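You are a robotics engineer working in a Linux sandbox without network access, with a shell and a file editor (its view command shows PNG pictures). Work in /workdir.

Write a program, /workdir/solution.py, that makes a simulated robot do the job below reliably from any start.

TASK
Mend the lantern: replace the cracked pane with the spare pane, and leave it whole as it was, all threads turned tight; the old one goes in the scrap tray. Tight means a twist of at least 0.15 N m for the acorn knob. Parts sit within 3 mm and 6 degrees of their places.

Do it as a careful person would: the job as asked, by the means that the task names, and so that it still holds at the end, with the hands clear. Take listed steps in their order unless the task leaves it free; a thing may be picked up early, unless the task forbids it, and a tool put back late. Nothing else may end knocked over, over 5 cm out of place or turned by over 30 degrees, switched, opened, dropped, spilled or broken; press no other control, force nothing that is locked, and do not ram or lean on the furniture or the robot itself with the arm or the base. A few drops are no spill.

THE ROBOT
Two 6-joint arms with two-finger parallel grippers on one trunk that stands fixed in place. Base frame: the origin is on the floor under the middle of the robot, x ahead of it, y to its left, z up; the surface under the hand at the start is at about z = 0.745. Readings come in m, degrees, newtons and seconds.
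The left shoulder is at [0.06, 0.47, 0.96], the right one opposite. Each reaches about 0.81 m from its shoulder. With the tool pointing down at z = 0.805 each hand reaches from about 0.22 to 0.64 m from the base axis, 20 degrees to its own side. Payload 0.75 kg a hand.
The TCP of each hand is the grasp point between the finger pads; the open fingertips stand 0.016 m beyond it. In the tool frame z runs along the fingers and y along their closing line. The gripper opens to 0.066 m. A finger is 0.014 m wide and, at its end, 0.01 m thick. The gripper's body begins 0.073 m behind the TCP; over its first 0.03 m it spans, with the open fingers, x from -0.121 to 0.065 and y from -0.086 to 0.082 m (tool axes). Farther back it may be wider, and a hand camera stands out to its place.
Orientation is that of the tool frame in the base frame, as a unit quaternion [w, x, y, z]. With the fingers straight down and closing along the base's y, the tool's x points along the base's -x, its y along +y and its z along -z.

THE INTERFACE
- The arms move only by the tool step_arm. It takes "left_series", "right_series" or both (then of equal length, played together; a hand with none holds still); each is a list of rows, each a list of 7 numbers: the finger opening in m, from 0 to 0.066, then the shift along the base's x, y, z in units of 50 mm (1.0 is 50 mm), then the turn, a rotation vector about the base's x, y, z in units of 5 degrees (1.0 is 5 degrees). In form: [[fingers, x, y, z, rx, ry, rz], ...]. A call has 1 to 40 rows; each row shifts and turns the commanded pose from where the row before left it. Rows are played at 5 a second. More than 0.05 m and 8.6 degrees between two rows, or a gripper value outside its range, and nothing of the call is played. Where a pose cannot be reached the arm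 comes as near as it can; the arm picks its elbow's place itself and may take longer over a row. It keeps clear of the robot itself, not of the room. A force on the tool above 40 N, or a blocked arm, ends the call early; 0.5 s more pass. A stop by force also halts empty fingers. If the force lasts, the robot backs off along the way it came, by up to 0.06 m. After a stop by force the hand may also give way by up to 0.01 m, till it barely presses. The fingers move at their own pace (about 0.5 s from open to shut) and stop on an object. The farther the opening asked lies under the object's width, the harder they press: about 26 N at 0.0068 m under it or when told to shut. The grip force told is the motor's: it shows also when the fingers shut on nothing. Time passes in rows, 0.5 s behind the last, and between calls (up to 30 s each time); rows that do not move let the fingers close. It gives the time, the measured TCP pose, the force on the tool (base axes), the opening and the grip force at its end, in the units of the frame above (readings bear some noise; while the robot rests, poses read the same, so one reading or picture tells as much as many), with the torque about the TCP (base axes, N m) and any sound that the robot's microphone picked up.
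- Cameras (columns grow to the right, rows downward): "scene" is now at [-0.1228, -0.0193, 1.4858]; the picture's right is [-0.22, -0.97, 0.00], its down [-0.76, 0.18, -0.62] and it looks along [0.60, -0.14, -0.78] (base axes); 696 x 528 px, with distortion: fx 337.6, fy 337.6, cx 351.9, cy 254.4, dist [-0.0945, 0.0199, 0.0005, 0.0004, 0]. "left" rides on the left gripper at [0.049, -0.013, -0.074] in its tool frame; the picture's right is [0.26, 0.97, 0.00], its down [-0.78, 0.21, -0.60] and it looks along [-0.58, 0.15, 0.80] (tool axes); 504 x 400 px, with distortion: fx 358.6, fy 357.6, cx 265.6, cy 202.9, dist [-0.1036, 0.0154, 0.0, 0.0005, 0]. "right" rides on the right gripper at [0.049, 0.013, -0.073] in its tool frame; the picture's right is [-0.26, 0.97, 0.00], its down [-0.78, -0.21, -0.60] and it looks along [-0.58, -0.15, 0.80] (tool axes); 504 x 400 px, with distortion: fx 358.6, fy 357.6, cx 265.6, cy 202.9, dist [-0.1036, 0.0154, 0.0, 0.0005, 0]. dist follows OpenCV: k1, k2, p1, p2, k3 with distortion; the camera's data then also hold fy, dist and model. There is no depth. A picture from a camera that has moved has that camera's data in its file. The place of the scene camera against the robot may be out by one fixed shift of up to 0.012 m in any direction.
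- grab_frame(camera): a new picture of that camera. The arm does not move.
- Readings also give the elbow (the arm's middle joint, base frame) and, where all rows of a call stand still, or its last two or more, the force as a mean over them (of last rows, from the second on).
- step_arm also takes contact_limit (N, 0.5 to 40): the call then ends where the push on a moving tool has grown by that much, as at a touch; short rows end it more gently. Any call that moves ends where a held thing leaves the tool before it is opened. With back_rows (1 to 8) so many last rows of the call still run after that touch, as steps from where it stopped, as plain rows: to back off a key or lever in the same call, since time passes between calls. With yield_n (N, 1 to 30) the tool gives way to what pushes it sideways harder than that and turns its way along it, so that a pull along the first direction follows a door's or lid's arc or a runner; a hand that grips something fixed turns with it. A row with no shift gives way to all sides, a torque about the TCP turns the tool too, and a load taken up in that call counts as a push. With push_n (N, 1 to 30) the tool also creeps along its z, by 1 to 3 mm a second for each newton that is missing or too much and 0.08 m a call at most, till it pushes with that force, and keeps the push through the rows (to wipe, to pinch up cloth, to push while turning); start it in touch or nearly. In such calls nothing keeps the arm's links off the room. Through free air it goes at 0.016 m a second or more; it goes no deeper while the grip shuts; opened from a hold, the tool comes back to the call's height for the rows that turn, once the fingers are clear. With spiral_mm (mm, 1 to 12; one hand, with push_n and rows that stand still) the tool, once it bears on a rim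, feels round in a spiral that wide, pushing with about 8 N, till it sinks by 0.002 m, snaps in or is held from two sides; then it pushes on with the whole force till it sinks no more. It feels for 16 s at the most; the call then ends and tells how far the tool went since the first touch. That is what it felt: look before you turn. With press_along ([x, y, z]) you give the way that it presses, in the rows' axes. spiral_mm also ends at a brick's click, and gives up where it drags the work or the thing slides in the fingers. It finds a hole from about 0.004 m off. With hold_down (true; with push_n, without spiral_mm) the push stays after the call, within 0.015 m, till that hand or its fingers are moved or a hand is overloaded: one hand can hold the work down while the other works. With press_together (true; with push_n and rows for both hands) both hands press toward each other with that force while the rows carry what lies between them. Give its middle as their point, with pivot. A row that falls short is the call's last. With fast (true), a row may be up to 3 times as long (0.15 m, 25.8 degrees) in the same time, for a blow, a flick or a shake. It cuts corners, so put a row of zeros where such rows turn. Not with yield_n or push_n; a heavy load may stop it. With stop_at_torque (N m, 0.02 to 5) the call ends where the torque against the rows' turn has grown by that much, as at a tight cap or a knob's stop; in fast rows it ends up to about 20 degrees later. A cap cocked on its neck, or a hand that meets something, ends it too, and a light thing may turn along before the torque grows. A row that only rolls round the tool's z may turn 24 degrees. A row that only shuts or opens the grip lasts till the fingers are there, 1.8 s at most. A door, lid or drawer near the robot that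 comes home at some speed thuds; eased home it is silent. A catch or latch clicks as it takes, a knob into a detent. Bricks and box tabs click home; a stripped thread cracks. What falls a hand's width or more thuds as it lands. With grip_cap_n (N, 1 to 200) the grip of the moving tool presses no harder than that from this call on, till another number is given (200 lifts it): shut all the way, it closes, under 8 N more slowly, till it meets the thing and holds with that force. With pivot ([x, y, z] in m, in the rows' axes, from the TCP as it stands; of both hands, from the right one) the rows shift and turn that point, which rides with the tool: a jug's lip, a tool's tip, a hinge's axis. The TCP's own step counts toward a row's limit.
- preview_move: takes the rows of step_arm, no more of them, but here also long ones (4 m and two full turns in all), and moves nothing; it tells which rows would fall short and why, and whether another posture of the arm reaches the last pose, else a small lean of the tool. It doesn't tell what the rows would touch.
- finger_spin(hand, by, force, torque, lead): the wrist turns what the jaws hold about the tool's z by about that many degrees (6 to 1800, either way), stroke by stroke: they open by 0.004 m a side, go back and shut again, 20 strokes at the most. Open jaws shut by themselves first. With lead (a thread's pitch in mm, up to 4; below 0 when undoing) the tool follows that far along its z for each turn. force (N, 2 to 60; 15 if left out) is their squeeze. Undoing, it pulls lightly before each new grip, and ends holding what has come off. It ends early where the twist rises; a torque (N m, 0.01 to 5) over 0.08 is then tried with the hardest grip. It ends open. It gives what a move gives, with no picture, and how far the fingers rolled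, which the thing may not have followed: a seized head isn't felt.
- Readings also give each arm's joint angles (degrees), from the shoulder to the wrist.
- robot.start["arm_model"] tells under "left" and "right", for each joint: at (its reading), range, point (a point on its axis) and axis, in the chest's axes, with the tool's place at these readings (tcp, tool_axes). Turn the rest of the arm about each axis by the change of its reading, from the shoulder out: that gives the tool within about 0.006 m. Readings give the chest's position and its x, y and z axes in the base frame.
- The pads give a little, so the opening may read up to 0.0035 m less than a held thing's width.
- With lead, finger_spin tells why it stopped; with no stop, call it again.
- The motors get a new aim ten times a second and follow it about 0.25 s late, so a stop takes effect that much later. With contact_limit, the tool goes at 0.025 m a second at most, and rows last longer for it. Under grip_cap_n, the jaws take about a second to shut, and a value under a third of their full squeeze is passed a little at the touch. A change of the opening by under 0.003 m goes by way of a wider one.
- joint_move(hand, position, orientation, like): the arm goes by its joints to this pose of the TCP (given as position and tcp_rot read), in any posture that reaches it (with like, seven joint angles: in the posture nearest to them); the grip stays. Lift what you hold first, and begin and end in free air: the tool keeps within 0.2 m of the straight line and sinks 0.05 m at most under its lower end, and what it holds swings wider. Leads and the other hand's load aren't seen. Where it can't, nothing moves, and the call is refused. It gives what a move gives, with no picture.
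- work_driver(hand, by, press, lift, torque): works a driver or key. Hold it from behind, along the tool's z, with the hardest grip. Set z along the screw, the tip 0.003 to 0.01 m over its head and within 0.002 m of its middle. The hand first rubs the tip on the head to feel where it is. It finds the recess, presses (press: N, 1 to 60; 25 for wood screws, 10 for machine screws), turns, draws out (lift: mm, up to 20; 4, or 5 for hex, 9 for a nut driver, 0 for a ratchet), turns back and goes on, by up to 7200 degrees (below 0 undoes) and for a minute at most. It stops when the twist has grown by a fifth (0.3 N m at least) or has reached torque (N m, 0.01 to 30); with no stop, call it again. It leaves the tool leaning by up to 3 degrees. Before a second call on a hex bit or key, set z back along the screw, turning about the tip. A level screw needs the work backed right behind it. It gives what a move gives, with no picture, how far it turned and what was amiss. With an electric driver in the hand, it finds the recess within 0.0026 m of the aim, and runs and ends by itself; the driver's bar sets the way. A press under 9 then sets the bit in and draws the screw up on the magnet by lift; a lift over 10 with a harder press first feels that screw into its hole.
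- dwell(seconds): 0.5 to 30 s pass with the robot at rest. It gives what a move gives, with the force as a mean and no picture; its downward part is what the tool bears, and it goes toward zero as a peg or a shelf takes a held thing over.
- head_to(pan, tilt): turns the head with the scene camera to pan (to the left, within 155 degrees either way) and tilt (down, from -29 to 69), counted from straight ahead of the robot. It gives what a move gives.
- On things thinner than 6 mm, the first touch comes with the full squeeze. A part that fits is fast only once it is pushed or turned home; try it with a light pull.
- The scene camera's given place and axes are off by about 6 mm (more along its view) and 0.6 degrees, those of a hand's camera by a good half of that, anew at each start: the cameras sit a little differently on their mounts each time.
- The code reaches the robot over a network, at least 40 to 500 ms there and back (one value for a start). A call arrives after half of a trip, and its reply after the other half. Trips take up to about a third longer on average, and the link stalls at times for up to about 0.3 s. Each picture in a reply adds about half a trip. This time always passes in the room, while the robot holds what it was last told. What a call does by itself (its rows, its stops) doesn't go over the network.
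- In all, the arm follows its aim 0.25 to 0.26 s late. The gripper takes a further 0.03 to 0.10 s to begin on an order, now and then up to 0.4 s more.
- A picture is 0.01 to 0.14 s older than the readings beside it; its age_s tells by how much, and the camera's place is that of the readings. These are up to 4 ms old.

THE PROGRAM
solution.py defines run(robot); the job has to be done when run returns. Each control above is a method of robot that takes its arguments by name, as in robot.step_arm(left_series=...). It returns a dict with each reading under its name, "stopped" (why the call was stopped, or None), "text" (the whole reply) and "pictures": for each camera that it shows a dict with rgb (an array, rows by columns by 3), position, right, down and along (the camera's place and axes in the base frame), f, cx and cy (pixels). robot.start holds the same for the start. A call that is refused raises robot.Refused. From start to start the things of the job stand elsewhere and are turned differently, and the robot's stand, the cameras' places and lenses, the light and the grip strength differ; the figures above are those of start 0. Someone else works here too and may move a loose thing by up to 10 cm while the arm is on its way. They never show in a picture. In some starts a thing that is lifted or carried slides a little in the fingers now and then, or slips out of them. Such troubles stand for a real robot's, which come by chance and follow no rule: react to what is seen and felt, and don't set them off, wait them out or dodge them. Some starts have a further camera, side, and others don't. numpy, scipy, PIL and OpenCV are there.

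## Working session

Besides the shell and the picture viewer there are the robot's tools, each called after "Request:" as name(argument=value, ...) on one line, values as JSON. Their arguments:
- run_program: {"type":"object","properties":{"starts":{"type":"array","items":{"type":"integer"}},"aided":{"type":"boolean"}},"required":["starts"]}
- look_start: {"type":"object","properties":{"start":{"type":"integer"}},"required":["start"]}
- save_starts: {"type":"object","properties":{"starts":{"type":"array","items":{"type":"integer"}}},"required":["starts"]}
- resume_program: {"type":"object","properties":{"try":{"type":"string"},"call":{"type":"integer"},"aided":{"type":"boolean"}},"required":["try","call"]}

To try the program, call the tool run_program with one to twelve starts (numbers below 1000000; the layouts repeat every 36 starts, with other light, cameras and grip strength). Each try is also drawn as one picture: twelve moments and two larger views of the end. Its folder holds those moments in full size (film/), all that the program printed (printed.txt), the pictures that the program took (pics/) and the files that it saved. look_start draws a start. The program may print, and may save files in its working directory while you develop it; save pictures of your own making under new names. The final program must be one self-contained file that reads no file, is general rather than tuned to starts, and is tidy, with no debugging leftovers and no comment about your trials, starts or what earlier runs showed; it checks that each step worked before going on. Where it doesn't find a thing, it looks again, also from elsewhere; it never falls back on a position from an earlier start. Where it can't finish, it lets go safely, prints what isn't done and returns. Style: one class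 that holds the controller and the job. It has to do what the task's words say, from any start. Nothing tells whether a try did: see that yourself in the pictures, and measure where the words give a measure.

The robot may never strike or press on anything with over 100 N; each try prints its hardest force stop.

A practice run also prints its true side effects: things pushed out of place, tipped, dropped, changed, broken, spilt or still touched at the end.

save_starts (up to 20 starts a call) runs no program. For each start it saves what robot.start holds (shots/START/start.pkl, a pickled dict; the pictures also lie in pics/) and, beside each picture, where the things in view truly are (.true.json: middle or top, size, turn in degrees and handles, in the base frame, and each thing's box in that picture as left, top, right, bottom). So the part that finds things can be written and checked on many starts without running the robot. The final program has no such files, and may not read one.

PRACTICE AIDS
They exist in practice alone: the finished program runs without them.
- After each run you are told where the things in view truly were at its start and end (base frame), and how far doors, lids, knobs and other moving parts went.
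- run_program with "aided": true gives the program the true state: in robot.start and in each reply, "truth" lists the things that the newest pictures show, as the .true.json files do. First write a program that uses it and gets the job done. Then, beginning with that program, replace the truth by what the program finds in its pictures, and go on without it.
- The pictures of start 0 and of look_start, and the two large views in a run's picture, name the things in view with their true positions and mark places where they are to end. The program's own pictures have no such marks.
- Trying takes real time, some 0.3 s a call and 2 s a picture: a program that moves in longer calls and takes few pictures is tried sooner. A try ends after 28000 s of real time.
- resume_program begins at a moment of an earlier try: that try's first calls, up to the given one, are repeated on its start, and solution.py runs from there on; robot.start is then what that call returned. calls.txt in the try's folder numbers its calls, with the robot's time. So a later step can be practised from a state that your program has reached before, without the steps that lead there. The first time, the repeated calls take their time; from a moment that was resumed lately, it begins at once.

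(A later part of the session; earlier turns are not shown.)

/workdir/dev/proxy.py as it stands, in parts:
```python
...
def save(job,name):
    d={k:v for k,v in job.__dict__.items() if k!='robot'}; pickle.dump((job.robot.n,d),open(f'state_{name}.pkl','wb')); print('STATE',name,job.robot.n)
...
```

```bash
cd /workdir; sed -n 1,420p solution.py
```

```text
"""Mends the toadstool lantern: knob and roof off, cracked pane to the scrap tray, spare pane in, roof on, knob tight.

The left hand works the knob and the roof, the right hand the panes, and each watches the other with its camera.
Parts are located by fitting their shapes to the pictures. The arms are first calibrated on the dots of the roof.
Poses are 4 x 4 matrices in the base frame; lengths are in m and angles in degrees, joint angles in radians.
A step that fails raises RuntimeError; the robot then looks for everything anew and tries the step again.
"""
import itertools
from types import SimpleNamespace

import cv2
import numpy as np
from scipy.ndimage import gaussian_filter1d
from scipy.optimize import least_squares
from scipy.spatial import ConvexHull
from scipy.spatial.transform import Rotation

MM_DEG = np.r_[[0.001] * 3, [np.pi / 180] * 3]

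# The bench: its heights, and the height at which the tool passes over everything with each load
TABLE_Z = 0.745
BOARD_Z = 0.754
CLEAR_Z = {None: 0.99, "knob": 0.972, "lantern": 0.96, "roof": 1.015, "pane": 1.03}

# The arms
HANDS = ("left", "right")
OPEN = 0.066
TRUNK_X = 0.12  # the tool stays ahead of this
JOINTS = [0, 1, 3, 4, 5, 6]  # the readings that belong to moving joints
LIMIT_MARGINS = np.radians([[3, -3], [3, -3], [3, -3], [3, -3], [114, -3], [3, -3]])  # the wide one keeps the wrist bent one way
WRIST = 0.2  # from the wrist to the TCP
FULL_STRETCH, EASY_STRETCH = 0.598, 0.587  # from the shoulder to the wrist
SLACK = np.radians([0.15, 0.7, 0.25, 0.2, 0.2, 0.2])  # how far friction lets each joint trail its aim
SAG = np.array([0, 0.041, 0.023, 0.05, 0.025, 0])  # radians for each metre of lever
STIFFNESS = np.array([43, 265, 227, 10.4, 37, 10.4])  # N m for each radian
BETWEEN_FINGERS, PAST_PANE = (0, -0.15, 1), (-0.4, -0.33, 1)  # free lines of sight of a hand's camera
HAND_BALLS = np.array([  # the hand's bulk in the tool frame: x, y, z, radius
    [0, -0.06, -0.095, 0.028], [0, 0.06, -0.095, 0.028], [0, 0, -0.1, 0.035], [0, 0, -0.16, 0.04], [-0.05, 0, -0.11, 0.025],
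    [-0.095, 0, -0.12, 0.03], [0.049, 0, -0.085, 0.02], [0, -0.035, -0.045, 0.022], [0, 0.035, -0.045, 0.022]])
FINGER_EDGES = [  # as the hand's camera sees them: two ends in mm, the stretch between them that is used, its number of points
    ((14.6, 15.55, -15.8), (8.2, 2.19, 15.2), 0.0, 0.92, 14),
    ((8.2, -0.1, 15.2), (-1.5, -0.1, 15.2), 0.25, 0.8, 6),
    ((-1.5, -0.1, 15.2), (-18.0, 4.54, -30.8), 0.06, 1.0, 16)]


# Poses and kinematics

def unit(v):
    return np.asarray(v, float) / np.linalg.norm(v, axis=-1, keepdims=True)


def rot(vector):
    """The rotation matrix of a rotation vector."""
    return cv2.Rodrigues(np.array(vector, float))[0]


def rotvec(matrix):
    """The rotation vector of a matrix or a pose."""
    return Rotation.from_matrix(matrix[:3, :3]).as_rotvec()


def pose(position=(0, 0, 0), axes=None):
    T = np.eye(4)
    T[:3, 3] = position
    if axes is not None:
        T[:3, :3] = axes
    return T


def shift(x=0.0, y=0.0, z=0.0):
    return pose((x, y, z))


def turn(x=0.0, y=0.0, z=0.0):
    """A pure turn, by a rotation vector in degrees."""
    return pose(axes=rot(np.radians([x, y, z])))


def inv(T):
    return pose(-T[:3, :3].T @ T[:3, 3], T[:3, :3].T)


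def apply(T, points):
    return np.asarray(points, float) @ T[:3, :3].T + T[:3, 3]


def gap(target, T):
    """The shift and the rotation vector that take T to the target."""
    return np.r_[target[:3, 3] - T[:3, 3], rotvec(target[:3, :3] @ T[:3, :3].T)]


def nudge(T, step):
    """T after such a shift and turn."""
    return pose(T[:3, 3] + step[:3], rot(step[3:]) @ T[:3, :3])


def heading(v):
    """The direction of a vector seen from above."""
    return np.degrees(np.arctan2(v[1], v[0]))


def wrap(degrees):
    return (degrees + 180) % 360 - 180


def square(matrix):
    """The nearest rotation matrix."""
    u, _, vt = np.linalg.svd(np.array(matrix, float))
    return u @ vt


def tilt(T):
    """The angle of a pose's z against the vertical."""
    return np.degrees(np.arccos(min(T[2, 2], 1)))


def apart(a, b):
    """The distance of two places, seen from above."""
    return np.linalg.norm(a[..., :2, 3] - b[..., :2, 3], axis=-1)


def upright(T, pivot, z=BOARD_Z):
    """The upright pose at height z that stands under a point of T, with its heading."""
    return pose((*apply(T, pivot)[:2], z)) @ turn(z=heading(T[:, 0]))


def level(T, pivot):
    """T made upright about one of its points, if it leans only a little."""
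    return upright(T, pivot, apply(T, pivot)[2] - pivot[2]) if tilt(T) < 6 else T


def grid(xs, ys, z, yaws):
    """Upright poses at all these places and headings."""
    places = np.array([[turn(z=yaw) for yaw in yaws]] * (len(xs) * len(ys)))
    places[:, :, :3, 3] = np.array(list(itertools.product(xs, ys, [z])))[:, None]
    return places.reshape(-1, 4, 4)


def tool_pose(position, azimuth, lean=0.0):
    """The tool pointing down with its x toward the azimuth, then leaning toward that side."""
    return pose(position) @ turn(z=azimuth) @ turn(x=180) @ turn(y=-lean)


def forward(arm, q):
    """The tool's pose at these joint angles, and its Jacobian."""
    T, axes, points = np.eye(4), [], []
    for axis, point, angle in zip(arm.axes, arm.points, q - arm.at):
        axes.append(T[:3, :3] @ axis)
        points.append(apply(T, point))
        R = rot(axis * angle)
        T = T @ pose(point - R @ point, R)
    T = T @ arm.tool
    return T, np.r_[np.cross(axes, T[:3, 3] - np.array(points)).T, np.transpose(axes)]


def inverse(arm, target, q):
    """The joint angles near q that put the tool at the target."""
    q = np.array(q, float)
    for _ in range(50):
        T, jacobian = forward(arm, q)
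        error = gap(target, T)
        if np.linalg.norm(error) < 1e-6:
            break
        step = np.linalg.solve(jacobian.T @ jacobian + 1e-6 * np.eye(6), jacobian.T @ error)
        q += step * min(1, 0.25 / max(abs(step).max(), 1e-9))
    return q


def hand_gap(a, b):
    """The free distance between two hands at these tool poses."""
    between = np.linalg.norm(apply(a, HAND_BALLS[:, :3])[:, None] - apply(b, HAND_BALLS[:, :3]), axis=2)
    return (between - HAND_BALLS[:, 3] - HAND_BALLS[:, 3:]).min()


# The parts. Frame and roof have their origin under the middle of the lantern's foot, the knob under its own foot.

def solid(points, colour, weight=1.0):
    """A convex body through points in mm; the weight tells how far its edges are trusted."""
    points = np.array(points, float) / 1000
    return SimpleNamespace(points=points, planes=np.unique(ConvexHull(points).equations.round(7), axis=0), colour=np.array(colour), weight=weight)


def block(x, y, z, colour, weight=1.0):
    """A box with these limits along x, y and z."""
    return solid(list(itertools.product(x, y, z)), colour, weight)


def lathe(profile, colour, weight=1.0):
    """A round body with these radii at these heights."""
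    angles = np.radians(np.arange(0, 360, 10))
    return solid([(r * np.cos(a), r * np.sin(a), z) for r, z in profile for a in angles], colour, weight)


# Colours as log(red / green), log(blue / green) and a tolerance
PURPLE, YELLOW, BLUE, GREEN, RED = (0.5, 0.85, 0.35), (0.15, -1.3, 0.6), (-0.7, 0.5, 0.45), (-0.8, -0.5, 0.45), (1.0, -0.1, 0.3)
MOSS, BARK, BRASS, SLATE, WOOD = (-0.1, -0.35, 0.2), (0.13, -0.1, 0.17), (0.35, -1.2, 0.6), (0.0, 0.0, 0.13), (0.15, -0.3, 0.14)
WHITE = np.array([1.06, 1.0, 0.895])  # red, green and blue of a white dot in the room's light

POSTS = [block(x, y, (14, 108), BARK) for x in ((-45.5, -32.3), (32.3, 45.5)) for y in ((-45.5, -32.3), (32.3, 45.5))]
SOUND_PANES = [block((37.3, 40.3), (-35, 35), (14, 106), YELLOW, 0.2), block((-40.3, -37.3), (-35, 35), (14, 106), BLUE, 0.2),
               block((-35, 35), (37.3, 40.3), (14, 106), GREEN, 0.2)]
FOOT_AND_ROD = [lathe([(68, 0), (68, 14)], MOSS, 0.5), lathe([(3.5, 75), (3.5, 157), (2, 169)], BRASS, 0.3)]
FRAME = POSTS + SOUND_PANES + FOOT_AND_ROD
GLAZED_FRAME = FRAME + [block((-35, 35), (-40.4, -37.4), (14, 106), PURPLE, 0.2)]
LANTERN = [lathe([(72, 0), (78, 120), (20, 195)], RED)]

PANE = [block((-35, 35), (-1.5, 1.5), (-46, 46), PURPLE)]
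RACKED_PANE = [block((-35, 35), (-1.5, 1.5), (-32, 46), PURPLE)]
SLOT = shift(0, -0.0389, 0.06)  # the purple pane's place in the frame
MOUTH = shift(0, -0.0389, 0.108)  # the top of its grooves

ROOF = [lathe([(76, 108), (73, 120), (58, 131), (30, 140), (15, 158)], RED)]
ROOF_MIDDLE, ROOF_RIM = (0, 0, 0.135), 0.108
DOT_RADII = np.array([27.13, 31.98, 35.19, 38.23, 40.86, 43.35, 45.82, 47.99, 50.28,
                      52.44, 54.45, 56.61, 58.50, 60.40, 62.42, 64.21, 66.11]) / 1000
DOT_HEIGHTS = np.array([142.45, 141.67, 140.88, 140.19, 139.55, 138.69, 138.05, 137.21, 136.35,
                        135.60, 134.55, 133.68, 132.66, 131.46, 130.43, 129.03, 127.70]) / 1000
DOT_ANGLES = 2.4 * np.arange(len(DOT_RADII))  # the white dots lie on a spiral, so they tell the roof's heading too
DOTS = np.c_[DOT_RADII * np.cos(DOT_ANGLES), DOT_RADII * np.sin(DOT_ANGLES), DOT_HEIGHTS]

KNOB = [lathe([(11.5, 0), (13, 4), (12.5, 14), (11.5, 22), (8, 28), (2, 33)], BRASS)]
KNOB_MIDDLE, KNOB_WAIST, KNOB_SEAT = (0, 0, 0.014), 0.0225, 0.158
KNOB_POSTURES = [np.eye(4)] + [shift(z=0.0127) @ turn(z=yaw) @ turn(y=92) @ shift(z=-0.014) for yaw in range(0, 360, 15)]
KNOB_LEANS = (-32, 48)  # how far the hand can lean either way over the board
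TIGHT = 0.15  # N m

TRAY = [block((-75, 75), (-62.5, 62.5), (0, 18), SLATE)]
TRAY_HALF = np.array([0.075, 0.0625])

# Finger openings at which a part is properly gripped; the lantern is held by its knob
WIDTHS = {"knob": (0.0205, 0.034), "lantern": (0.0205, 0.0275), "roof": (0.0255, 0.0325), "pane": (0.0008, 0.006)}


# Cameras

def project(view, points):
    """The pixels of points given in the camera's frame."""
    p = np.atleast_2d(points)
    depth = np.maximum(p[:, 2], 1e-3)
    x, y = p[:, 0] / depth, p[:, 1] / depth
    k1, k2, p1, p2, k3 = view.dist
    r = x * x + y * y
    c = np.minimum(r, 2.0)
    f = 1 + k1 * c + k2 * c * c + k3 * c ** 3
    return np.c_[x * f + 2 * p1 * x * y + p2 * (r + 2 * x * x), y * f + p1 * (r + 2 * y * y) + 2 * p2 * x * y] * view.focal + view.centre


def rays(view, pixels):
    """The lines of sight through pixels, in the camera's frame."""
    pixels = np.atleast_2d(pixels)
    ray = np.c_[(pixels - view.centre) / view.focal, np.ones(len(pixels))]
    for _ in range(10):
        ray[:, :2] += (pixels - project(view, ray)) / view.focal
    return ray


def sample(image, xy):
    """The image's values at a table of fractional pixels."""
    xy = np.clip(xy, -1e4, 1e4).astype(np.float32)
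    return cv2.remap(image.astype(np.float32, copy=False), xy, None, cv2.INTER_LINEAR, borderMode=cv2.BORDER_REPLICATE)


def outline(view, T, points, tangents):
    """The pixels of points on an edge, and the edge's normals in the picture."""
    pixels = project(view, apply(T, points))
    along = unit(project(view, apply(T, points + 1e-4 * tangents)) - pixels + 1e-12)
    return pixels, np.c_[along[:, 1], -along[:, 0]]


def find_edges(image, pixels, normals, reach):
    """Where the image brightens most along each normal, and by how much."""
    steps = np.arange(-reach - 2, reach + 2.01, 0.25)
    profile = sample(image, pixels[:, None] + normals[:, None] * steps[None, :, None])
    rise, steps = profile[:, 8:] - profile[:, :-8], steps[4:-4]
    peak = rise.argmax(1)
    weight = np.clip(rise - 0.5 * rise.max(1, keepdims=True), 1e-9, None) * (abs(np.arange(len(steps)) - peak[:, None]) <= 5)
    return pixels + normals * (weight @ steps / weight.sum(1))[:, None], rise.max(1)


def nominal_mount(hand):
    """Where a hand's camera is meant to sit in the tool frame."""
    s = 1 if hand == "left" else -1
    axes = [[0.2558 * s, 0.9667, 0.0005 * s], [-0.7749, 0.2054 * s, -0.5977], [-0.5779, 0.1527 * s, 0.8017]]
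    return pose((0.0487, -0.0128 * s, -0.0732), square(np.transpose(axes)))


def finger_outline(width, side):
    """Points and tangents on the edges of one finger."""
    points, tangents = [], []
    for a, b, first, last, count in FINGER_EDGES:
        a, b = np.array(a) / 1000, np.array(b) / 1000
        points += [(a + t * (b - a) + [0, width / 2, 0]) * [1, side, 1] for t in np.linspace(first, last, count)]
        tangents += [unit(b - a) * [1, side, 1] * -side] * count
    return np.array(points), np.array(tangents)


def fit_mount(view, hand, width):
    """The camera's pose in the tool frame, from the outline of the open fingers, and the share of that outline that fits."""
    bright = view.rgb.max(2).astype(np.float32)
    soft = np.log(cv2.GaussianBlur(bright, (0, 0), 0.6) + 25)
    mount = nominal_mount(hand)
    shifts = np.stack(np.meshgrid(np.arange(-44, 45), np.arange(-44, 45)), -1).reshape(-1, 1, 2)
    tips = np.array([[0.003, -width / 2, 0.01], [0.003, width / 2, 0.01]])
    wanted = project(view, apply(inv(mount), tips))
    for i, side in enumerate((-1, 1)):
        pixels, normals = outline(view, inv(mount), *finger_outline(width, side))
        outer, inner = (sample(soft, pixels + sign * 2.5 * normals + shifts) for sign in (1, -1))
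        wanted[i] += shifts[(np.clip(outer - inner, -0.2, 0.5) - 0.2 * inner).mean(1).argmax(), 0]
    step = np.r_[least_squares(lambda p: (project(view, apply(inv(shift(*p) @ mount), tips)) - wanted).ravel(), np.zeros(3), x_scale=1e-3).x, 0, 0, 0]
    points, tangents = (np.vstack(part) for part in zip(finger_outline(width, -1), finger_outline(width, 1)))
    for reach in (5, 3, 2):
        pixels, normals = outline(view, inv(nudge(mount, step)), points, tangents)
        edges, strength = find_edges(bright, pixels, normals, reach)

        def misfit(step):
            distance = ((project(view, apply(inv(nudge(mount, step)), points)) - edges) * normals).sum(1)
            return np.r_[distance[strength > 15], step[3:] * 60]

        fit = least_squares(misfit, step, loss="cauchy", f_scale=0.4, x_scale=1e-3)
        step = fit.x
    return nudge(mount, step), (abs(fit.fun[:-3]) < 0.6).sum() / len(points)


# Finding the roof by its dots

def red_mask(rgb, ratio=1.7):
    r, g, b = (cv2.GaussianBlur(rgb, (0, 0), 0.8).astype(float) + 3).transpose(2, 0, 1)
    return (r > ratio * g) & (r > (ratio - 0.1) * b) & (r > 45) & (g < (0.5 + 0.5 * ratio) * b + 4)


def white_dots(rgb):
    """The white spots with red all round them: column, row and area."""
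    found = []
    for ratio in (1.7, 1.45, 1.28):
        count, labels, stats, _ = cv2.connectedComponentsWithStats((~red_mask(rgb, ratio)).astype(np.uint8), connectivity=4)
        for i in range(1, count):
            x, y, w, h, area = stats[i]
            if not 6 <= area <= 2500 or area < 0.4 * w * h or x == 0 or y == 0 or x + w == rgb.shape[1] or y + h == rgb.shape[0]:
                continue
            x0, y0 = max(x - 4, 0), max(y - 4, 0)
            window = np.s_[y0:y + h + 4, x0:x + w + 4]
            spot, patch = (labels[window] == i), rgb[window].astype(float)
            wide = cv2.dilate(spot.astype(np.uint8), np.ones((3, 3))) > 0
            ring = (cv2.dilate(spot.astype(np.uint8), np.ones((7, 7))) > 0) & ~wide
            high, low = np.percentile(patch[spot, 1], 80), np.median(patch[ring, 1])
            cut_off = np.percentile(patch[ring, 0], 12) < 0.6 * np.percentile(patch[ring, 0], 65)
            if cut_off or high < 1.5 * low + 1 or np.median(patch[spot, 2]) < 0.6 * np.median(patch[spot, 0]):
                continue
            weight = np.clip((patch[wide, 1] - low) / (high - low) * 2 - 0.6, 0, 1)
            rows, columns = np.nonzero(wide)
            dot = [x0 + weight @ columns / weight.sum(), y0 + weight @ rows / weight.sum(), weight.sum()]
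            if all(np.hypot(dot[0] - other[0], dot[1] - other[1]) > 0.7 * max(w, h) for other in found):
                found.append(dot)
    return np.array(found).reshape(-1, 3)


def fit_dots(seen, T, tolerance):
    """Refines the roof's pose on the spots that lie near its dots. Gives a score and the pose."""
    def pairs(T, limit):
        c = apply(T, DOTS)
        distance = np.linalg.norm((c[:, :2] / c[:, 2:])[:, None] - seen[None], axis=2)
        mine = np.nonzero((distance.min(1) < limit) & (distance.argmin(0)[distance.argmin(1)] == np.arange(len(DOTS))))[0]
        return mine, distance.argmin(1)[mine], distance.min(1)[mine]

    for limit in (4, 2, 1, 1):
        mine, theirs, _ = pairs(T, limit * tolerance)
        if len(mine) < 5:
            return 0.0, T
        _, r, t = cv2.solvePnP(DOTS[mine], seen[theirs], np.eye(3), None, rotvec(T).reshape(3, 1), T[:3, 3:].copy(), True)
        T = pose(t.ravel(), rot(r.ravel()))
    return (1 - pairs(T, tolerance)[2] / tolerance).sum(), T


def find_roof(view, plausible):
    """The roof's pose in the camera's frame, from matching triples of spots with triples of dots; None if none fits."""
    spots = white_dots(view.rgb)
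    if len(spots) < 5:
        return None
    seen = rays(view, spots[:, :2])[:, :2].copy()
    tolerance = 1.0 / view.focal[0]
    apart = np.linalg.norm(DOTS[:, None] - DOTS[None], axis=2)
    triples = [[a, b, c] for a, b, c in itertools.permutations(range(len(DOTS)), 3)
               if max(apart[a, b], apart[a, c]) < 0.045 and np.cross(DOTS[b] - DOTS[a], DOTS[c] - DOTS[a])[2] > 0]
    best = (4.4, None)
    for a in np.argsort(-spots[:, 2])[:6]:
        nearest = np.argsort(np.linalg.norm(seen - seen[a], axis=1))[1:4]
        b, c = min(itertools.permutations(nearest, 2), key=lambda pair: np.linalg.det(seen[list(pair)] - seen[a]))
        for triple in triples:
            _, rs, ts = cv2.solveP3P(DOTS[triple], seen[[a, b, c]], np.eye(3), None, cv2.SOLVEPNP_AP3P)
            for r, t in zip(rs, ts):
                if np.isfinite(r).all() and np.isfinite(t).all():
                    T = pose(t.ravel(), rot(r.ravel()))
                    if plausible(view.pose @ T):
                        best = max(best, fit_dots(seen, T, tolerance), key=lambda fit: fit[0])
        if best[0] > max(6, 0.8 * min(len(spots), len(DOTS))):
            break
    if best[1] is None or not plausible(view.pose @ best[1]):
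        return None
    return best[1]


def track_roof(view, guess, looseness):
    """The roof's pose near a guess, from as few as three dots; None if they do not fit."""
    spots = white_dots(view.rgb)
    centre = apply(inv(view.pose) @ guess, [0, 0, 0.125])
    on_roof = np.linalg.norm(np.cross(unit(rays(view, spots[:, :2])), centre), axis=1) < 0.08
    spots = spots[on_roof & (spots[:, 2] > (0.002 * view.focal[0] / np.linalg.norm(centre)) ** 2), :2]
    if len(spots) < 3:
        return None
    spread = np.array([0.005, 0.005, 0.01, looseness, looseness, 0.3])
    middle = shift(z=0.135)

    def placed(step):
        return nudge(guess @ middle, step) @ inv(middle)

    def misfit(step):
        offsets = spots[:, None] - project(view, apply(inv(view.pose) @ placed(step), DOTS))[None]
        nearest = np.linalg.norm(offsets, axis=2).argmin(1)
        return np.r_[offsets[np.arange(len(spots)), nearest].ravel() / 0.7, step / spread]
```

```bash
cd /workdir; sed -n 420,900p solution.py
```

```text
    fits = [least_squares(misfit, np.zeros(6), x_scale=spread, loss="cauchy", f_scale=3, max_nfev=15)]
    for rise, yaw in itertools.product((0, -0.012, 0.012), (0, -0.25, 0.25)):
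        rough = least_squares(misfit, np.array([0, 0, rise, 0, 0, yaw]), x_scale=spread, loss="cauchy", f_scale=15, max_nfev=15)
        fits.append(least_squares(misfit, rough.x, x_scale=spread, loss="cauchy", f_scale=2, max_nfev=15))
    fit = min(fits, key=lambda fit: fit.cost)
    good = np.linalg.norm(fit.fun[:-6].reshape(-1, 2), axis=1) < 2.5
    return placed(fit.x) if good.sum() >= max(3, 0.5 * len(spots) + 0.9) and abs(fit.x / spread).max() < 6 else None


# Finding parts by their outline and colour

def likeness(rgb, colour):
    """From 0 to 1, how much each pixel is of this colour, whatever its brightness."""
    light = np.log(np.asarray(rgb, np.float32) + 10)
    return np.exp(-0.5 * ((light[..., 0] - light[..., 1] - colour[0]) ** 2 + (light[..., 2] - light[..., 1] - colour[1]) ** 2) / colour[2] ** 2)


def hidden(eye, points, body):
    """Which of the points the body hides from the eye."""
    height = body.planes[:, :3] @ eye + body.planes[:, 3]
    rate = (points - eye) @ body.planes[:, :3].T
    crossing = -height / np.where(abs(rate) < 1e-12, 1e-12, rate)
    enter, leave = np.where(rate < 0, crossing, 0).max(1), np.where(rate >= 0, crossing, 1).min(1)
    return (np.minimum(leave, 1) - enter) * np.linalg.norm(points - eye, axis=1) > 0.0005


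def silhouette(view, solids, T, blockers=()):
    """The visible points on the solids' outlines, each with its tangent, colour and weight."""
    seen = inv(view.pose) @ T
    found = []
    for body in solids:
        corners = apply(seen, body.points)
        flat = (corners[:, :2] / np.maximum(corners[:, 2:], 0.005)).astype(np.float32)
        loop = body.points[cv2.convexHull(flat, returnPoints=False).ravel()]
        sides = np.roll(loop, -1, 0) - loop
        ends = np.cumsum(np.linalg.norm(sides, axis=1))
        marks = np.arange(0.001, ends[-1], min(0.003, ends[-1] / 70))
        side = np.searchsorted(ends, marks)
        points = loop[side] + sides[side] - unit(sides[side]) * (ends[side] - marks)[:, None]
        found.append(np.c_[points, unit(sides[side]), np.tile([*body.colour, body.weight], (len(marks), 1))])
    found = np.vstack(found)
    local = apply(seen, found[:, :3])
    pixels = project(view, local)
    keep = (local[:, 2] > 0.5 * np.linalg.norm(local, axis=1)) & (pixels > 4).all(1) & (pixels < np.array(view.rgb.shape[1::-1]) - 5).all(1)
    for bodies, placed in ((solids, T), *blockers):
        for body in bodies:
            keep &= ~hidden(apply(inv(placed), view.pose[:3, 3]), apply(inv(placed) @ T, found[:, :3]), body)
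    return found[keep]


def scan_edges(view, solids, T, reach, blockers):
    """Scans across the outline: how its points move with the pose, the contrast and merit along each scan, their weights."""
    found = silhouette(view, solids, T, blockers)
    if not len(found):
        return np.zeros((0, 6)), *np.zeros((2, 0, 4 * reach + 1)), np.zeros(0)
    seen = inv(view.pose) @ T
    pixels, normals = outline(view, seen, found[:, :3], found[:, 3:6])
    moved = [project(view, apply(seen @ nudge(np.eye(4), step), found[:, :3])) for step in 1e-5 * np.eye(6)]
    slopes = np.einsum("knj,nj->nk", np.array(moved) - pixels, normals) / 1e-5
    line = pixels[:, None] + normals[:, None] * np.arange(-reach - 2.5, reach + 2.6, 0.5)[None, :, None]
    colours = sum(sample(view.rgb, line + side * normals[:, None, ::-1] * [1, -1]) for side in (-1, 0, 1)) / 3
    rise = np.linalg.norm(colours[:, 7:-3] - colours[:, 3:-7], axis=2)
    contrast = rise / (np.linalg.norm(colours[:, 5:-5], axis=2) + 50)
    like = likeness(colours, found[:, 6:9].T[..., None])
    return slopes, rise, contrast / (contrast + 0.12) * np.sqrt(like[:, :-10]) * np.clip(0.3 + like[:, :-10] - like[:, 10:], 0, 1), found[:, 9]


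def fit_solids(views, solids, guess, spread, blockers=()):
    """Fits the outline to the views, about spread (mm, degrees) round the guess. Gives the pose and the share that fits."""
    spread = np.array(spread) * MM_DEG
    dice = np.random.default_rng(0)
    total = np.zeros(6)

    def scan(reach):
        T = guess @ nudge(np.eye(4), total)
        return [np.concatenate(part) for part in zip(*(scan_edges(view, solids, T, reach, blockers) for view in views))]

    for share in (1.0, 0.3):
        slopes, _, merit, _ = scan(40)
        if len(slopes) < 10:
            return guess, 0.0
        best = np.zeros(6)
        for scale in share * np.array([1.2, 0.6, 0.3, 0.15]):
            smooth = gaussian_filter1d(merit, max(0.4 * scale * np.median(np.linalg.norm(slopes * spread, axis=1)), 0.7), axis=1)
            tries = best + scale * spread * np.r_[np.zeros((1, 6)), dice.normal(size=(1200, 6))]
            index = np.clip(np.rint(2 * slopes @ tries.T).astype(int) + 80, 0, 160)
            best = tries[(np.take_along_axis(smooth, index, 1).mean(0) - 0.002 * (((total + tries) / spread) ** 2).sum(1)).argmax()]
        total = total + best
    for reach in (4, 3, 3):
        slopes, rise, merit, weights = scan(reach)
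        if len(slopes) < 10:
            return guess, 0.0
        steps = np.arange(-reach, reach + 0.1, 0.5)
        peak = (merit * rise * np.exp(-0.5 * (steps / reach) ** 2)).argmax(1)
        near = abs(steps - steps[peak][:, None]) <= 1.5
        mass = np.clip(rise - 0.6 * (rise * near).max(1, keepdims=True), 1e-9, None) * near
        offsets, merit = mass @ steps / mass.sum(1), (merit * near).max(1)
        step = np.zeros(6)
        for softness in (2, 1, 0.7, 0.5, 0.5):
            trust = weights * np.clip(3 * merit - 0.3, 0, 1) / (1 + ((slopes @ step - offsets) / softness) ** 2)
            step = np.linalg.solve(slopes.T * trust @ slopes + np.diag(spread ** -2), slopes.T * trust @ offsets - total / spread ** 2)
        total = total + step
    return guess @ nudge(np.eye(4), total), np.mean((abs(slopes @ step - offsets) < 1.3) & (merit > 0.2))


def search_solids(views, solids, places, match=None):
    """The place at which the solids cover most of their colour and have least of it round them, with its score."""
    angles = np.radians(np.arange(0, 360, 15))
    scores = np.zeros(len(places))
    for body, view in itertools.product(solids, views):
        extent, centre = np.ptp(body.points, axis=0), body.points.mean(0)
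        spokes = np.insert(np.c_[np.cos(angles), np.sin(angles)], extent.argmin(), 0, axis=1) * extent
        spokes /= (spokes @ body.planes[:, :3].T / -(body.planes[:, :3] @ centre + body.planes[:, 3])).max(1, keepdims=True)
        probes = centre + np.vstack([0.4 * spokes, 0.8 * spokes, 1.3 * spokes])
        image = np.pad(match(view.rgb) if match else likeness(view.rgb, body.colour), 1)
        seen = inv(view.pose) @ places
        pixels = project(view, apply(inv(view.pose), places[:, :3, :3] @ centre + places[:, :3, 3]))
        visible = np.nonzero((pixels > 0).all(1) & (pixels < view.rgb.shape[1::-1]).all(1))[0]
        for first in range(0, len(visible), 5000):
            part = visible[first:first + 5000]
            points = probes @ seen[part, :3, :3].transpose(0, 2, 1) + seen[part, None, :3, 3]
            like = sample(image, project(view, points.reshape(-1, 3)).reshape(len(part), -1, 2) + 1)
            scores[part] += (like[:, :48].mean(1) - like[:, 48:].mean(1)) / len(views) / len(solids)
    return places[scores.argmax()], scores.max()


def shade(rgb):
    """Each pixel's brightness against that of the board."""
    grey = rgb.mean(2) + 1
    return grey / np.percentile(np.append(grey[likeness(rgb, WOOD) > 0.7], 150), 85)


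def tray_likeness(rgb):
    return likeness(rgb, SLATE) * np.exp(-0.5 * (np.log(shade(rgb) / 0.46) / 0.35) ** 4)


def board_likeness(rgb):
    return likeness(rgb, WOOD) * (shade(rgb) > 0.68)


def brass_mask(rgb):
    light = np.log(cv2.GaussianBlur(rgb, (0, 0), 0.8).astype(np.float32) + 10)
    red, blue = light[..., 0] - light[..., 1], light[..., 2] - light[..., 1]
    return ((blue < -0.72) & (red > 0.12) & (red < 0.8)).astype(np.uint8)


def patches(mask):
    """The convex outlines of the patches of a mask."""
    contours, _ = cv2.findContours(cv2.dilate(mask, np.ones((3, 3))), cv2.RETR_EXTERNAL, cv2.CHAIN_APPROX_SIMPLE)
    return [cv2.convexHull(contour.astype(np.float32)) for contour in contours if cv2.contourArea(contour) > 60]


def shadow(view, body, T):
    """The outline of a body in the picture."""
    return cv2.convexHull(project(view, apply(inv(view.pose) @ T, body.points)).astype(np.float32))


def overlap(a, b):
    """The area that two outlines share, against the area they cover together."""
    common = cv2.intersectConvexConvex(a, b)[0]
    return common / (cv2.contourArea(a) + cv2.contourArea(b) - common)


def under(view, polygon, z):
    """The point at height z that is seen in the middle of an outline."""
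    moments = cv2.moments(polygon)
    ray = view.pose[:3, :3] @ rays(view, np.array([moments["m10"], moments["m01"]]) / max(moments["m00"], 1e-9))[0]
    return view.pose[:3, 3] + ray * (z - view.pose[2, 3]) / min(ray[2], -1e-3)


def match_patches(seen, body, T):
    """Slides the body level till it covers its patch in each view. Gives the overlap and the pose."""
    z = apply(T, body.points.mean(0))[2]
    T = shift(*under(*seen[0], z)[:2] - T[:2, 3]) @ T
    for _ in range(2):
        T = shift(*np.mean([under(view, polygon, z) - under(view, shadow(view, body, T), z) for view, polygon in seen], axis=0)) @ T
    return np.mean([overlap(polygon, shadow(view, body, T)) for view, polygon in seen]), T


def map_board(views, lantern, tray):
    """Cells on the board, the free room round each, and points well beyond the board, where other things may stand."""
    cells = grid(np.arange(0.15, 0.75, 0.005), np.arange(-0.45, 0.45, 0.005), BOARD_Z, [0])
    points, shape = cells[:, :3, 3], (len(np.unique(cells[:, 0, 3])), -1)
    wood = 0
    for view in views:
        local = apply(inv(view.pose), points)
        pixels = np.where(local[:, 2:] > 0.5 * np.linalg.norm(local, axis=1, keepdims=True), project(view, local), -9)
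        wood = wood + (sample(np.pad(board_likeness(view.rgb), 1), pixels.reshape(*shape, 2) + 1) > 0.5)
    wood = cv2.morphologyEx((wood >= 2).astype(np.uint8), cv2.MORPH_OPEN, np.ones((3, 3)))
    _, labels, stats, _ = cv2.connectedComponentsWithStats(wood, connectivity=4)
    largest = (labels == 1 + stats[1:, cv2.CC_STAT_AREA].argmax()).astype(np.uint8)
    board = cv2.fillConvexPoly(np.zeros_like(wood), cv2.convexHull(cv2.findNonZero(largest)), 1)
    free = (board.ravel() > 0) & ((wood.ravel() > 0) | (apart(cells, lantern) < 0.13)) & (abs(apply(inv(tray), points)[:, :2]) > TRAY_HALF).any(1)
    free = cv2.morphologyEx(free.reshape(shape).astype(np.uint8), cv2.MORPH_CLOSE, np.ones((3, 3)))
    return cells, 0.005 * cv2.distanceTransform(free, cv2.DIST_L2, 5).ravel(), points[cv2.dilate(board, np.ones((13, 13))).ravel() == 0, :2][::7]


class LanternMender:
    """Drives both arms and their cameras, and mends the lantern with them."""

    def __init__(self, robot):
        self.robot = robot
        self.arms = {}
        chest = pose(robot.start["chest position"], square(np.transpose(robot.start["chest axes"])))
        for hand in HANDS:
            model = robot.start["arm_model"][hand]
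            self.arms[hand] = SimpleNamespace(
                at=np.radians(model["at"])[JOINTS], limits=np.radians(model["range"])[JOINTS] + LIMIT_MARGINS,
                points=apply(chest, np.array(model["point"])[JOINTS]), axes=unit(np.array(model["axis"])[JOINTS]) @ chest[:3, :3].T,
                tool=chest @ pose(model["tcp"], square(np.transpose(model["tool_axes"]))),
                offsets=np.zeros(6), base=np.zeros(3), mount=nominal_mount(hand), mount_quality=0.0, gain=np.ones(3),
                slack=np.zeros(6), opening=OPEN, load=None, hold=None)
        self.read(robot.start)
        for arm in self.arms.values():
            arm.aim = arm.q
        self.sightings, self.placings, self.board_views, self.drags, self.undone = [], [], [], [], []
        self.lantern = self.home = self.tray = self.spare = self.knob = self.roof = None
        self.roof_on, self.knob_on, self.spare_racked, self.pane_moved = True, True, True, False
        self.swings = (-50, 25)

    # Moving the arms

    def read(self, reply):
        """Takes the readings of a reply."""
        for hand, arm in self.arms.items():
            w, x, y, z = reply[hand + "_tcp_rot"]
            told = pose(reply[hand + "_position"], Rotation.from_quat([x, y, z, w]).as_matrix())
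            arm.q = inverse(arm, told, np.radians(reply[hand + "_joint angles"])[JOINTS])
            arm.width = reply[hand + "_grip_width"]
            arm.force = np.array(reply[hand + "_ft_force"])
            arm.twist = np.array(reply[hand + "_ft_torque"]) @ told[:3, 2]
        return reply

    def where(self, hand, q=None):
        """The calibrated pose of the tool."""
        arm = self.arms[hand]
        return shift(*arm.base) @ forward(arm, (arm.q if q is None else q) + arm.offsets)[0]

    def to_wrist(self, hand, T):
        """The vector from the shoulder to the wrist with the tool at T."""
        arm = self.arms[hand]
        return T[:3, 3] - WRIST * T[:3, 2] - arm.base - arm.points[1]

    def stretch(self, hand, T):
        """How far the wrist is from the shoulder with the tool at T."""
        return np.linalg.norm(self.to_wrist(hand, T))

    def reach(self, hand, places):
        """The distance of places from the shoulder, seen from above."""
        return np.linalg.norm(places[..., :2, 3] - self.arms[hand].points[1][:2], axis=-1)

    def nearer(self, place):
        return min(HANDS, key=lambda hand: self.reach(hand, place))

    def facing(self, hand, point):
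        """The azimuth of the tool over a point at which the wrist is not rolled."""
        return heading(self.arms[hand].points[1][:2] - np.asarray(point)[:2])

    def joints_for(self, hand, target, seed):
        """The joint angles for a tool pose, or for the nearest one that the arm is long enough for."""
        arm = self.arms[hand]
        excess = max(self.stretch(hand, target) - FULL_STRETCH, 0) * unit(self.to_wrist(hand, target))
        return inverse(arm, shift(*(-arm.base - excess)) @ target, seed + arm.offsets) - arm.offsets

    def sag(self, hand, q):
        """How far the joints hang under their aim."""
        return SAG * forward(self.arms[hand], q)[1][2]

    def play(self, hand, aims, rest=1, most=8.5, **options):
        """Sends joint aims as rows. Tells whether a torque stop that was asked for ended them."""
        arm = self.arms[hand]
        poses = [forward(arm, q)[0] for q in (arm.aim, *aims)]
        rows = []
        for before, after in zip(poses, poses[1:]):
            step = gap(after, before) / np.r_[[0.05] * 3, [np.radians(5)] * 3]
            parts = int(np.ceil(max(np.linalg.norm(step[:3]) / 0.98, np.linalg.norm(step[3:]) * 5 / most, 1e-3)))
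            rows += [[float(arm.opening), *map(float, step / parts)]] * parts
        rows += [[float(arm.opening), 0, 0, 0, 0, 0, 0]] * rest
        for first in range(0, len(rows), 40):
            reply = self.read(self.robot.step_arm(**{hand + "_series": rows[first:first + 40]}, **options))
            if reply["stopped"] or "out of reach" in reply["text"]:
                arm.aim, arm.slack = arm.q, np.zeros(6)
                if "torque grew" in str(reply["stopped"]):
                    return True
                raise RuntimeError(reply["stopped"] or "the arm fell short of its aim")
        arm.aim = aims[-1] if len(aims) else arm.aim
        return False

    def path(self, hand, targets, speed=0.025, spin=7.0):
        """The joint angles along straight lines through the targets, or None. At a joint's limit the tool leans instead."""
        arm = self.arms[hand]
        here, path = self.where(hand), [arm.q]
        low, high = np.minimum(arm.limits[:, 0], arm.q - 0.01), np.maximum(arm.limits[:, 1], arm.q + 0.01)
        for target in targets:
            step = gap(target, here)
            count = int(np.ceil(max(np.linalg.norm(step[:3]) / speed, np.degrees(np.linalg.norm(step[3:])) / spin, 1e-3)))
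            for i in range(1, count + 1):
                T = nudge(here, step * i / count)
                if step[0] < 0 and min(T[0, 3], apply(T, (0, 0, -WRIST))[0] + 0.05) < TRUNK_X:
                    return None
                q = self.joints_for(hand, T, path[-1])
                if (q < low).any() or (q > high).any():
                    T = forward(arm, q)[0]
                    fit = least_squares(lambda q: gap(T, forward(arm, q)[0]) / [0.1, 0.1, 0.1, 5, 5, 5], path[-1], bounds=(low - 1e-6, high + 1e-6))
                    q = fit.x
                    if np.linalg.norm(fit.fun) > 0.1:
                        return None
                if abs(q - path[-1]).max() > 0.8:
                    return None
                path.append(q)
            here = target
        return path

    def can_reach(self, hand, target):
        """Whether the arm can travel to the target with no joint at its limit there."""
        path, limits = self.path(hand, self.route(hand, target)), self.arms[hand].limits
        return path is not None and abs(path[-1][:, None] - limits).min() > 0.005

    def move(self, hand, *targets, **pace):
        """Goes through the targets, leading each joint by its sag and its friction."""
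        arm = self.arms[hand]
        path = self.path(hand, targets, **pace)
        if path is None:
            raise RuntimeError("the arm cannot go that way")
        slack, aims = arm.slack, []
        bias = arm.aim - arm.q - slack - self.sag(hand, arm.q)
        for before, q in zip(path, path[1:]):
            slack = np.clip(slack + q - before, -SLACK, SLACK)
            aims.append(q + slack + self.sag(hand, q) + bias)
        self.play(hand, aims)
        arm.slack = np.clip(path[-1] + slack - arm.q, -SLACK, SLACK)

    def route(self, hand, target, height=None):
        """Up, across and down to the target."""
        height = height or CLEAR_Z[self.arms[hand].load]
        return [shift(z=max(height - T[2, 3], 0)) @ T for T in (self.where(hand), target)] + [target]

    def travel(self, hand, target, height=None, opening=None):
        """Goes to the target over the top of everything. Empty fingers take the opening once they are up."""
        arm, above = self.arms[hand], self.route(hand, target, height)[0]
        if opening is not None and arm.load is None:
            if opening > arm.opening and above[2, 3] > self.where(hand)[2, 3] + 0.02:
                self.move(hand, above)
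            arm.opening = opening
        if self.path(hand, self.route(hand, target, height)) is None:
            self.move(hand, above)
            self.spin(hand, 0)
        self.move(hand, *self.route(hand, target, height))

    def park(self, hand):
        """Takes the hand out of the way, to its own side."""
        point = (0.3, 0.33 if hand == "left" else -0.33, 1.04)
        self.travel(hand, tool_pose(point, self.facing(hand, point)), opening=OPEN)

    def sync(self, hand):
        """Gives the arm an aim that is known exactly, a little above where it is."""
        arm = self.arms[hand]
        T = shift(z=0.02) @ forward(arm, arm.q)[0]
        q = inverse(arm, T, arm.q)
        x, y, z, w = Rotation.from_matrix(T[:3, :3]).as_quat()
        like = np.degrees(np.insert(q, 2, 0)).tolist()
        self.read(self.robot.joint_move(hand=hand, position=T[:3, 3].tolist(), orientation=[w, x, y, z], like=like))
        arm.aim, arm.slack = q, np.zeros(6)

    def spin(self, hand, angle, speed=16.0, **options):
        """Rolls the last joint to an angle."""
        arm = self.arms[hand]
        end = np.r_[arm.aim[:5], np.radians(angle)]
        count = int(np.ceil(np.degrees(abs(end[5] - arm.aim[5])) / speed + 1e-6))
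        return self.play(hand, np.linspace(arm.aim, end, count + 1)[1:], most=23, **options)

    def bear(self, hand, force):
        """Aims the soft joints so that the hand presses straight down with this force and no other."""
        arm = self.arms[hand]
        arm.slack = np.zeros(6)
        aim = arm.q + self.sag(hand, arm.q) - force * forward(arm, arm.q)[1][2] / STIFFNESS
        self.play(hand, np.linspace(arm.aim, aim, 3)[1:], rest=2)

    def touch_down(self, hand, force=5.0):
        """Lets the hand sink till it rests on something."""
        for _ in range(8):
            before = self.where(hand)[2, 3]
            self.bear(hand, force)
            if before - self.where(hand)[2, 3] < 0.0005:
                if self.arms[hand].force[2] > 2.5:
                    break
                force += 2
        self.bear(hand, 0)

    def edge(self, hand, error, weights, lever):
        """One small step against an error, made mostly with the joints that stick least."""
        arm = self.arms[hand]
        jacobian = forward(arm, arm.q + arm.offsets)[1]
        jacobian[:3] += np.cross(jacobian[3:].T, lever).T
        misses = weights @ error
        effort = np.diag(1 / np.radians([5, 0.4, 5, 0.8, 5, 5]))
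        step = 0.7 * np.linalg.lstsq(np.r_[weights @ jacobian, effort], np.r_[misses * (abs(misses) > 0.9), np.zeros(6)], rcond=None)[0]
        slack, wanted = np.clip(arm.slack + step * [0, 0.5, 0, 0, 0, 0], -SLACK, SLACK), arm.q + step
        self.play(hand, [arm.aim + step + slack - arm.slack])
        arm.slack = np.clip(wanted + slack - arm.q, -SLACK, SLACK)

    def align(self, hand, target, hold, limits, tries=12, only_down=False, may_touch=False):
        """Brings a frame that rides with the tool to the target, within limits in mm and degrees along the target's heading."""
        weights = np.kron(np.eye(2), turn(z=-heading(target[:, 0]))[:3, :3]) / (np.array(limits) * MM_DEG)[:, None]
        for _ in range(tries):
            tool = self.where(hand)
            here = tool @ inv(hold)
            error = gap(target, here)
            error[2] = min(error[2], 0) if only_down else error[2]
            if abs(weights @ error).max() < 1:
                return
            if np.linalg.norm(error[:3]) > 0.012 or np.linalg.norm(error[3:]) > 0.05:
                self.move(hand, target @ hold)
            else:
                self.edge(hand, error, weights, here[:3, 3] - tool[:3, 3])
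            if abs(self.arms[hand].force[2] + 8 * (self.arms[hand].load == "lantern")) > 20:
                self.bear(hand, 0)
                if may_touch:
                    return
                raise RuntimeError("the hand meets something on its way")

    def settle(self, hand, target, across=0.7, height=1.5, angle=0.8, tries=12):
        """Brings the tool itself to the target, within limits in mm and degrees."""
        self.align(hand, target, np.eye(4), [across, across, height, angle, angle, angle], tries)

    def grip(self, hand, opening, rest=2, **options):
        self.arms[hand].opening = opening
        self.play(hand, [], rest=rest, **options)

    def pinch(self, hand, name, force=200):
        """Shuts the fingers and checks by their width that the part is between them."""
        self.grip(hand, 0.0, grip_cap_n=force)
        if not WIDTHS[name][0] < self.arms[hand].width < WIDTHS[name][1]:
            raise RuntimeError(f"the fingers did not close on the {name}")

    def take(self, hand, name, place):
        """Grips the part that stands at this place, to carry it."""
        self.pinch(hand, name)
        self.arms[hand].load, self.arms[hand].hold = name, inv(place) @ self.where(hand)
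        if name == "roof":
            self.roof_on, self.roof = False, place
        self.knob_on &= name != "knob"

    def holds(self, hand):
        """Whether the hand's load is still between its fingers."""
        arm = self.arms[hand]
        return arm.load is not None and arm.width > 0.5 * WIDTHS[arm.load][0]

    def carried(self, hand):
        """The pose of the part in the hand."""
        return self.where(hand) @ inv(self.arms[hand].hold)

    def release(self, hand):
        arm = self.arms[hand]
        arm.load = None
        self.grip(hand, min(arm.width + (0.022 if arm.width > 0.01 else 0.014), OPEN), rest=3)

    def set_down(self, hand, place):
        """Lowers the part in the hand till it rests at this place, and lets go."""
        for rise, tries in ((0.011, 2), (0.004, 5)):
            self.align(hand, shift(z=rise) @ place @ self.arms[hand].hold, np.eye(4), [1.7, 1.7, 2, 1.2, 1.2, 1.2], tries, may_touch=True)
        self.touch_down(hand)
        self.release(hand)

    def back_off(self, hand, height=0.05):
        """Goes straight up."""
        self.move(hand, shift(z=height) @ self.where(hand), speed=0.015)

    def draw_back(self, hand, distance):
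        """Goes back along the fingers."""
        self.move(hand, self.where(hand) @ shift(z=-distance), speed=0.007)

    def clearance(self, tool):
        """The least distance of the hand at this pose from the lantern, the spare and what stands round the board."""
        x, y = self.lantern[:2, 3]
        columns = [[x, y, 0.077, 0.135], [x, y, 0.035, 0.17]] if self.roof_on else [[x, y, 0.065, 0.11], [x, y, 0.01, 0.17]]
        if self.spare_racked:
            columns += [[*apply(self.spare, (along, 0, 0))[:2], 0.012, 0.092] for along in (-0.025, 0, 0.025)]
        columns = np.vstack([columns, np.c_[self.beyond, np.tile([0, 0.056], (len(self.beyond), 1))]])
        balls = apply(tool, HAND_BALLS[:, :3])[:, None]
```

```bash
cd /workdir; head -5 runs/059_start232/calls.txt | cut -c1-200; wc -l runs/059_start232/calls.txt; awk 'NR>=150 && NR<=235' runs/059_start232/calls.txt | cut -c1-160
python3 - <<'E'
from PIL import Image
ims=[Image.open(f'/workdir/runs/059_start235/pics/{n}.png') for n in ('565_right','704_right','744_right','746_right','750_right','774_left')]
W,H=ims[0].size
s=Image.new('RGB',(3*W,2*H))
for i,im in enumerate(ims): s.paste(im,((i%3)*W,(i//3)*H))
s.save('/workdir/dev/check235.png')
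E
```

```text
1 1.0 s joint_move
2 3.8 s step_arm
3 4.8 s joint_move
4 8.4 s step_arm
5 8.6 s grab_frame
444 runs/059_start232/calls.txt
150 292.8 s grab_frame
151 294.4 s step_arm
152 295.5 s step_arm
153 296.6 s step_arm
154 297.8 s step_arm
155 299.3 s step_arm
156 299.5 s grab_frame
157 301.2 s step_arm
158 306.4 s step_arm
159 307.5 s step_arm
160 308.6 s step_arm
161 310.5 s step_arm
162 312.0 s step_arm
163 317.2 s step_arm
164 318.7 s step_arm
165 318.9 s grab_frame
166 320.6 s step_arm
167 321.8 s step_arm
168 322.0 s grab_frame
169 323.6 s step_arm
170 323.8 s grab_frame
171 325.1 s step_arm
172 327.3 s step_arm
173 328.8 s step_arm
174 329.9 s step_arm
175 331.5 s step_arm
176 332.5 s joint_move
177 333.6 s step_arm
178 339.4 s step_arm
179 340.4 s joint_move
180 343.2 s step_arm
181 343.4 s grab_frame
182 347.1 s step_arm
183 350.1 s step_arm
184 350.3 s grab_frame
185 352.5 s step_arm
186 352.7 s grab_frame
187 355.2 s step_arm
188 358.2 s step_arm
189 358.4 s grab_frame
190 360.7 s step_arm
191 360.9 s grab_frame
192 363.4 s step_arm
193 367.1 s step_arm
194 367.3 s grab_frame
195 370.4 s step_arm
196 370.6 s grab_frame
197 375.1 s step_arm
198 378.4 s step_arm
199 378.6 s grab_frame
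200 381.4 s step_arm
201 384.4 s step_arm
202 384.6 s grab_frame
203 387.3 s step_arm
204 387.5 s grab_frame
205 390.8 s step_arm
206 391.0 s grab_frame
207 393.8 s step_arm
208 394.0 s grab_frame
209 398.0 s step_arm
210 398.3 s grab_frame
211 401.5 s step_arm
212 401.7 s grab_frame
213 404.9 s step_arm
214 407.7 s step_arm
215 407.9 s grab_frame
216 410.7 s step_arm
217 410.9 s grab_frame
218 414.6 s step_arm
219 414.8 s grab_frame
220 417.5 s step_arm
221 417.7 s grab_frame
222 421.8 s step_arm
223 421.9 s grab_frame
224 425.3 s step_arm
225 425.5 s grab_frame
226 428.8 s step_arm
227 429.9 s step_arm
228 431.4 s step_arm
229 432.4 s joint_move
230 433.5 s step_arm
231 435.0 s step_arm
232 436.0 s joint_move
233 438.6 s step_arm
234 438.8 s grab_frame
235 441.9 s step_arm
```

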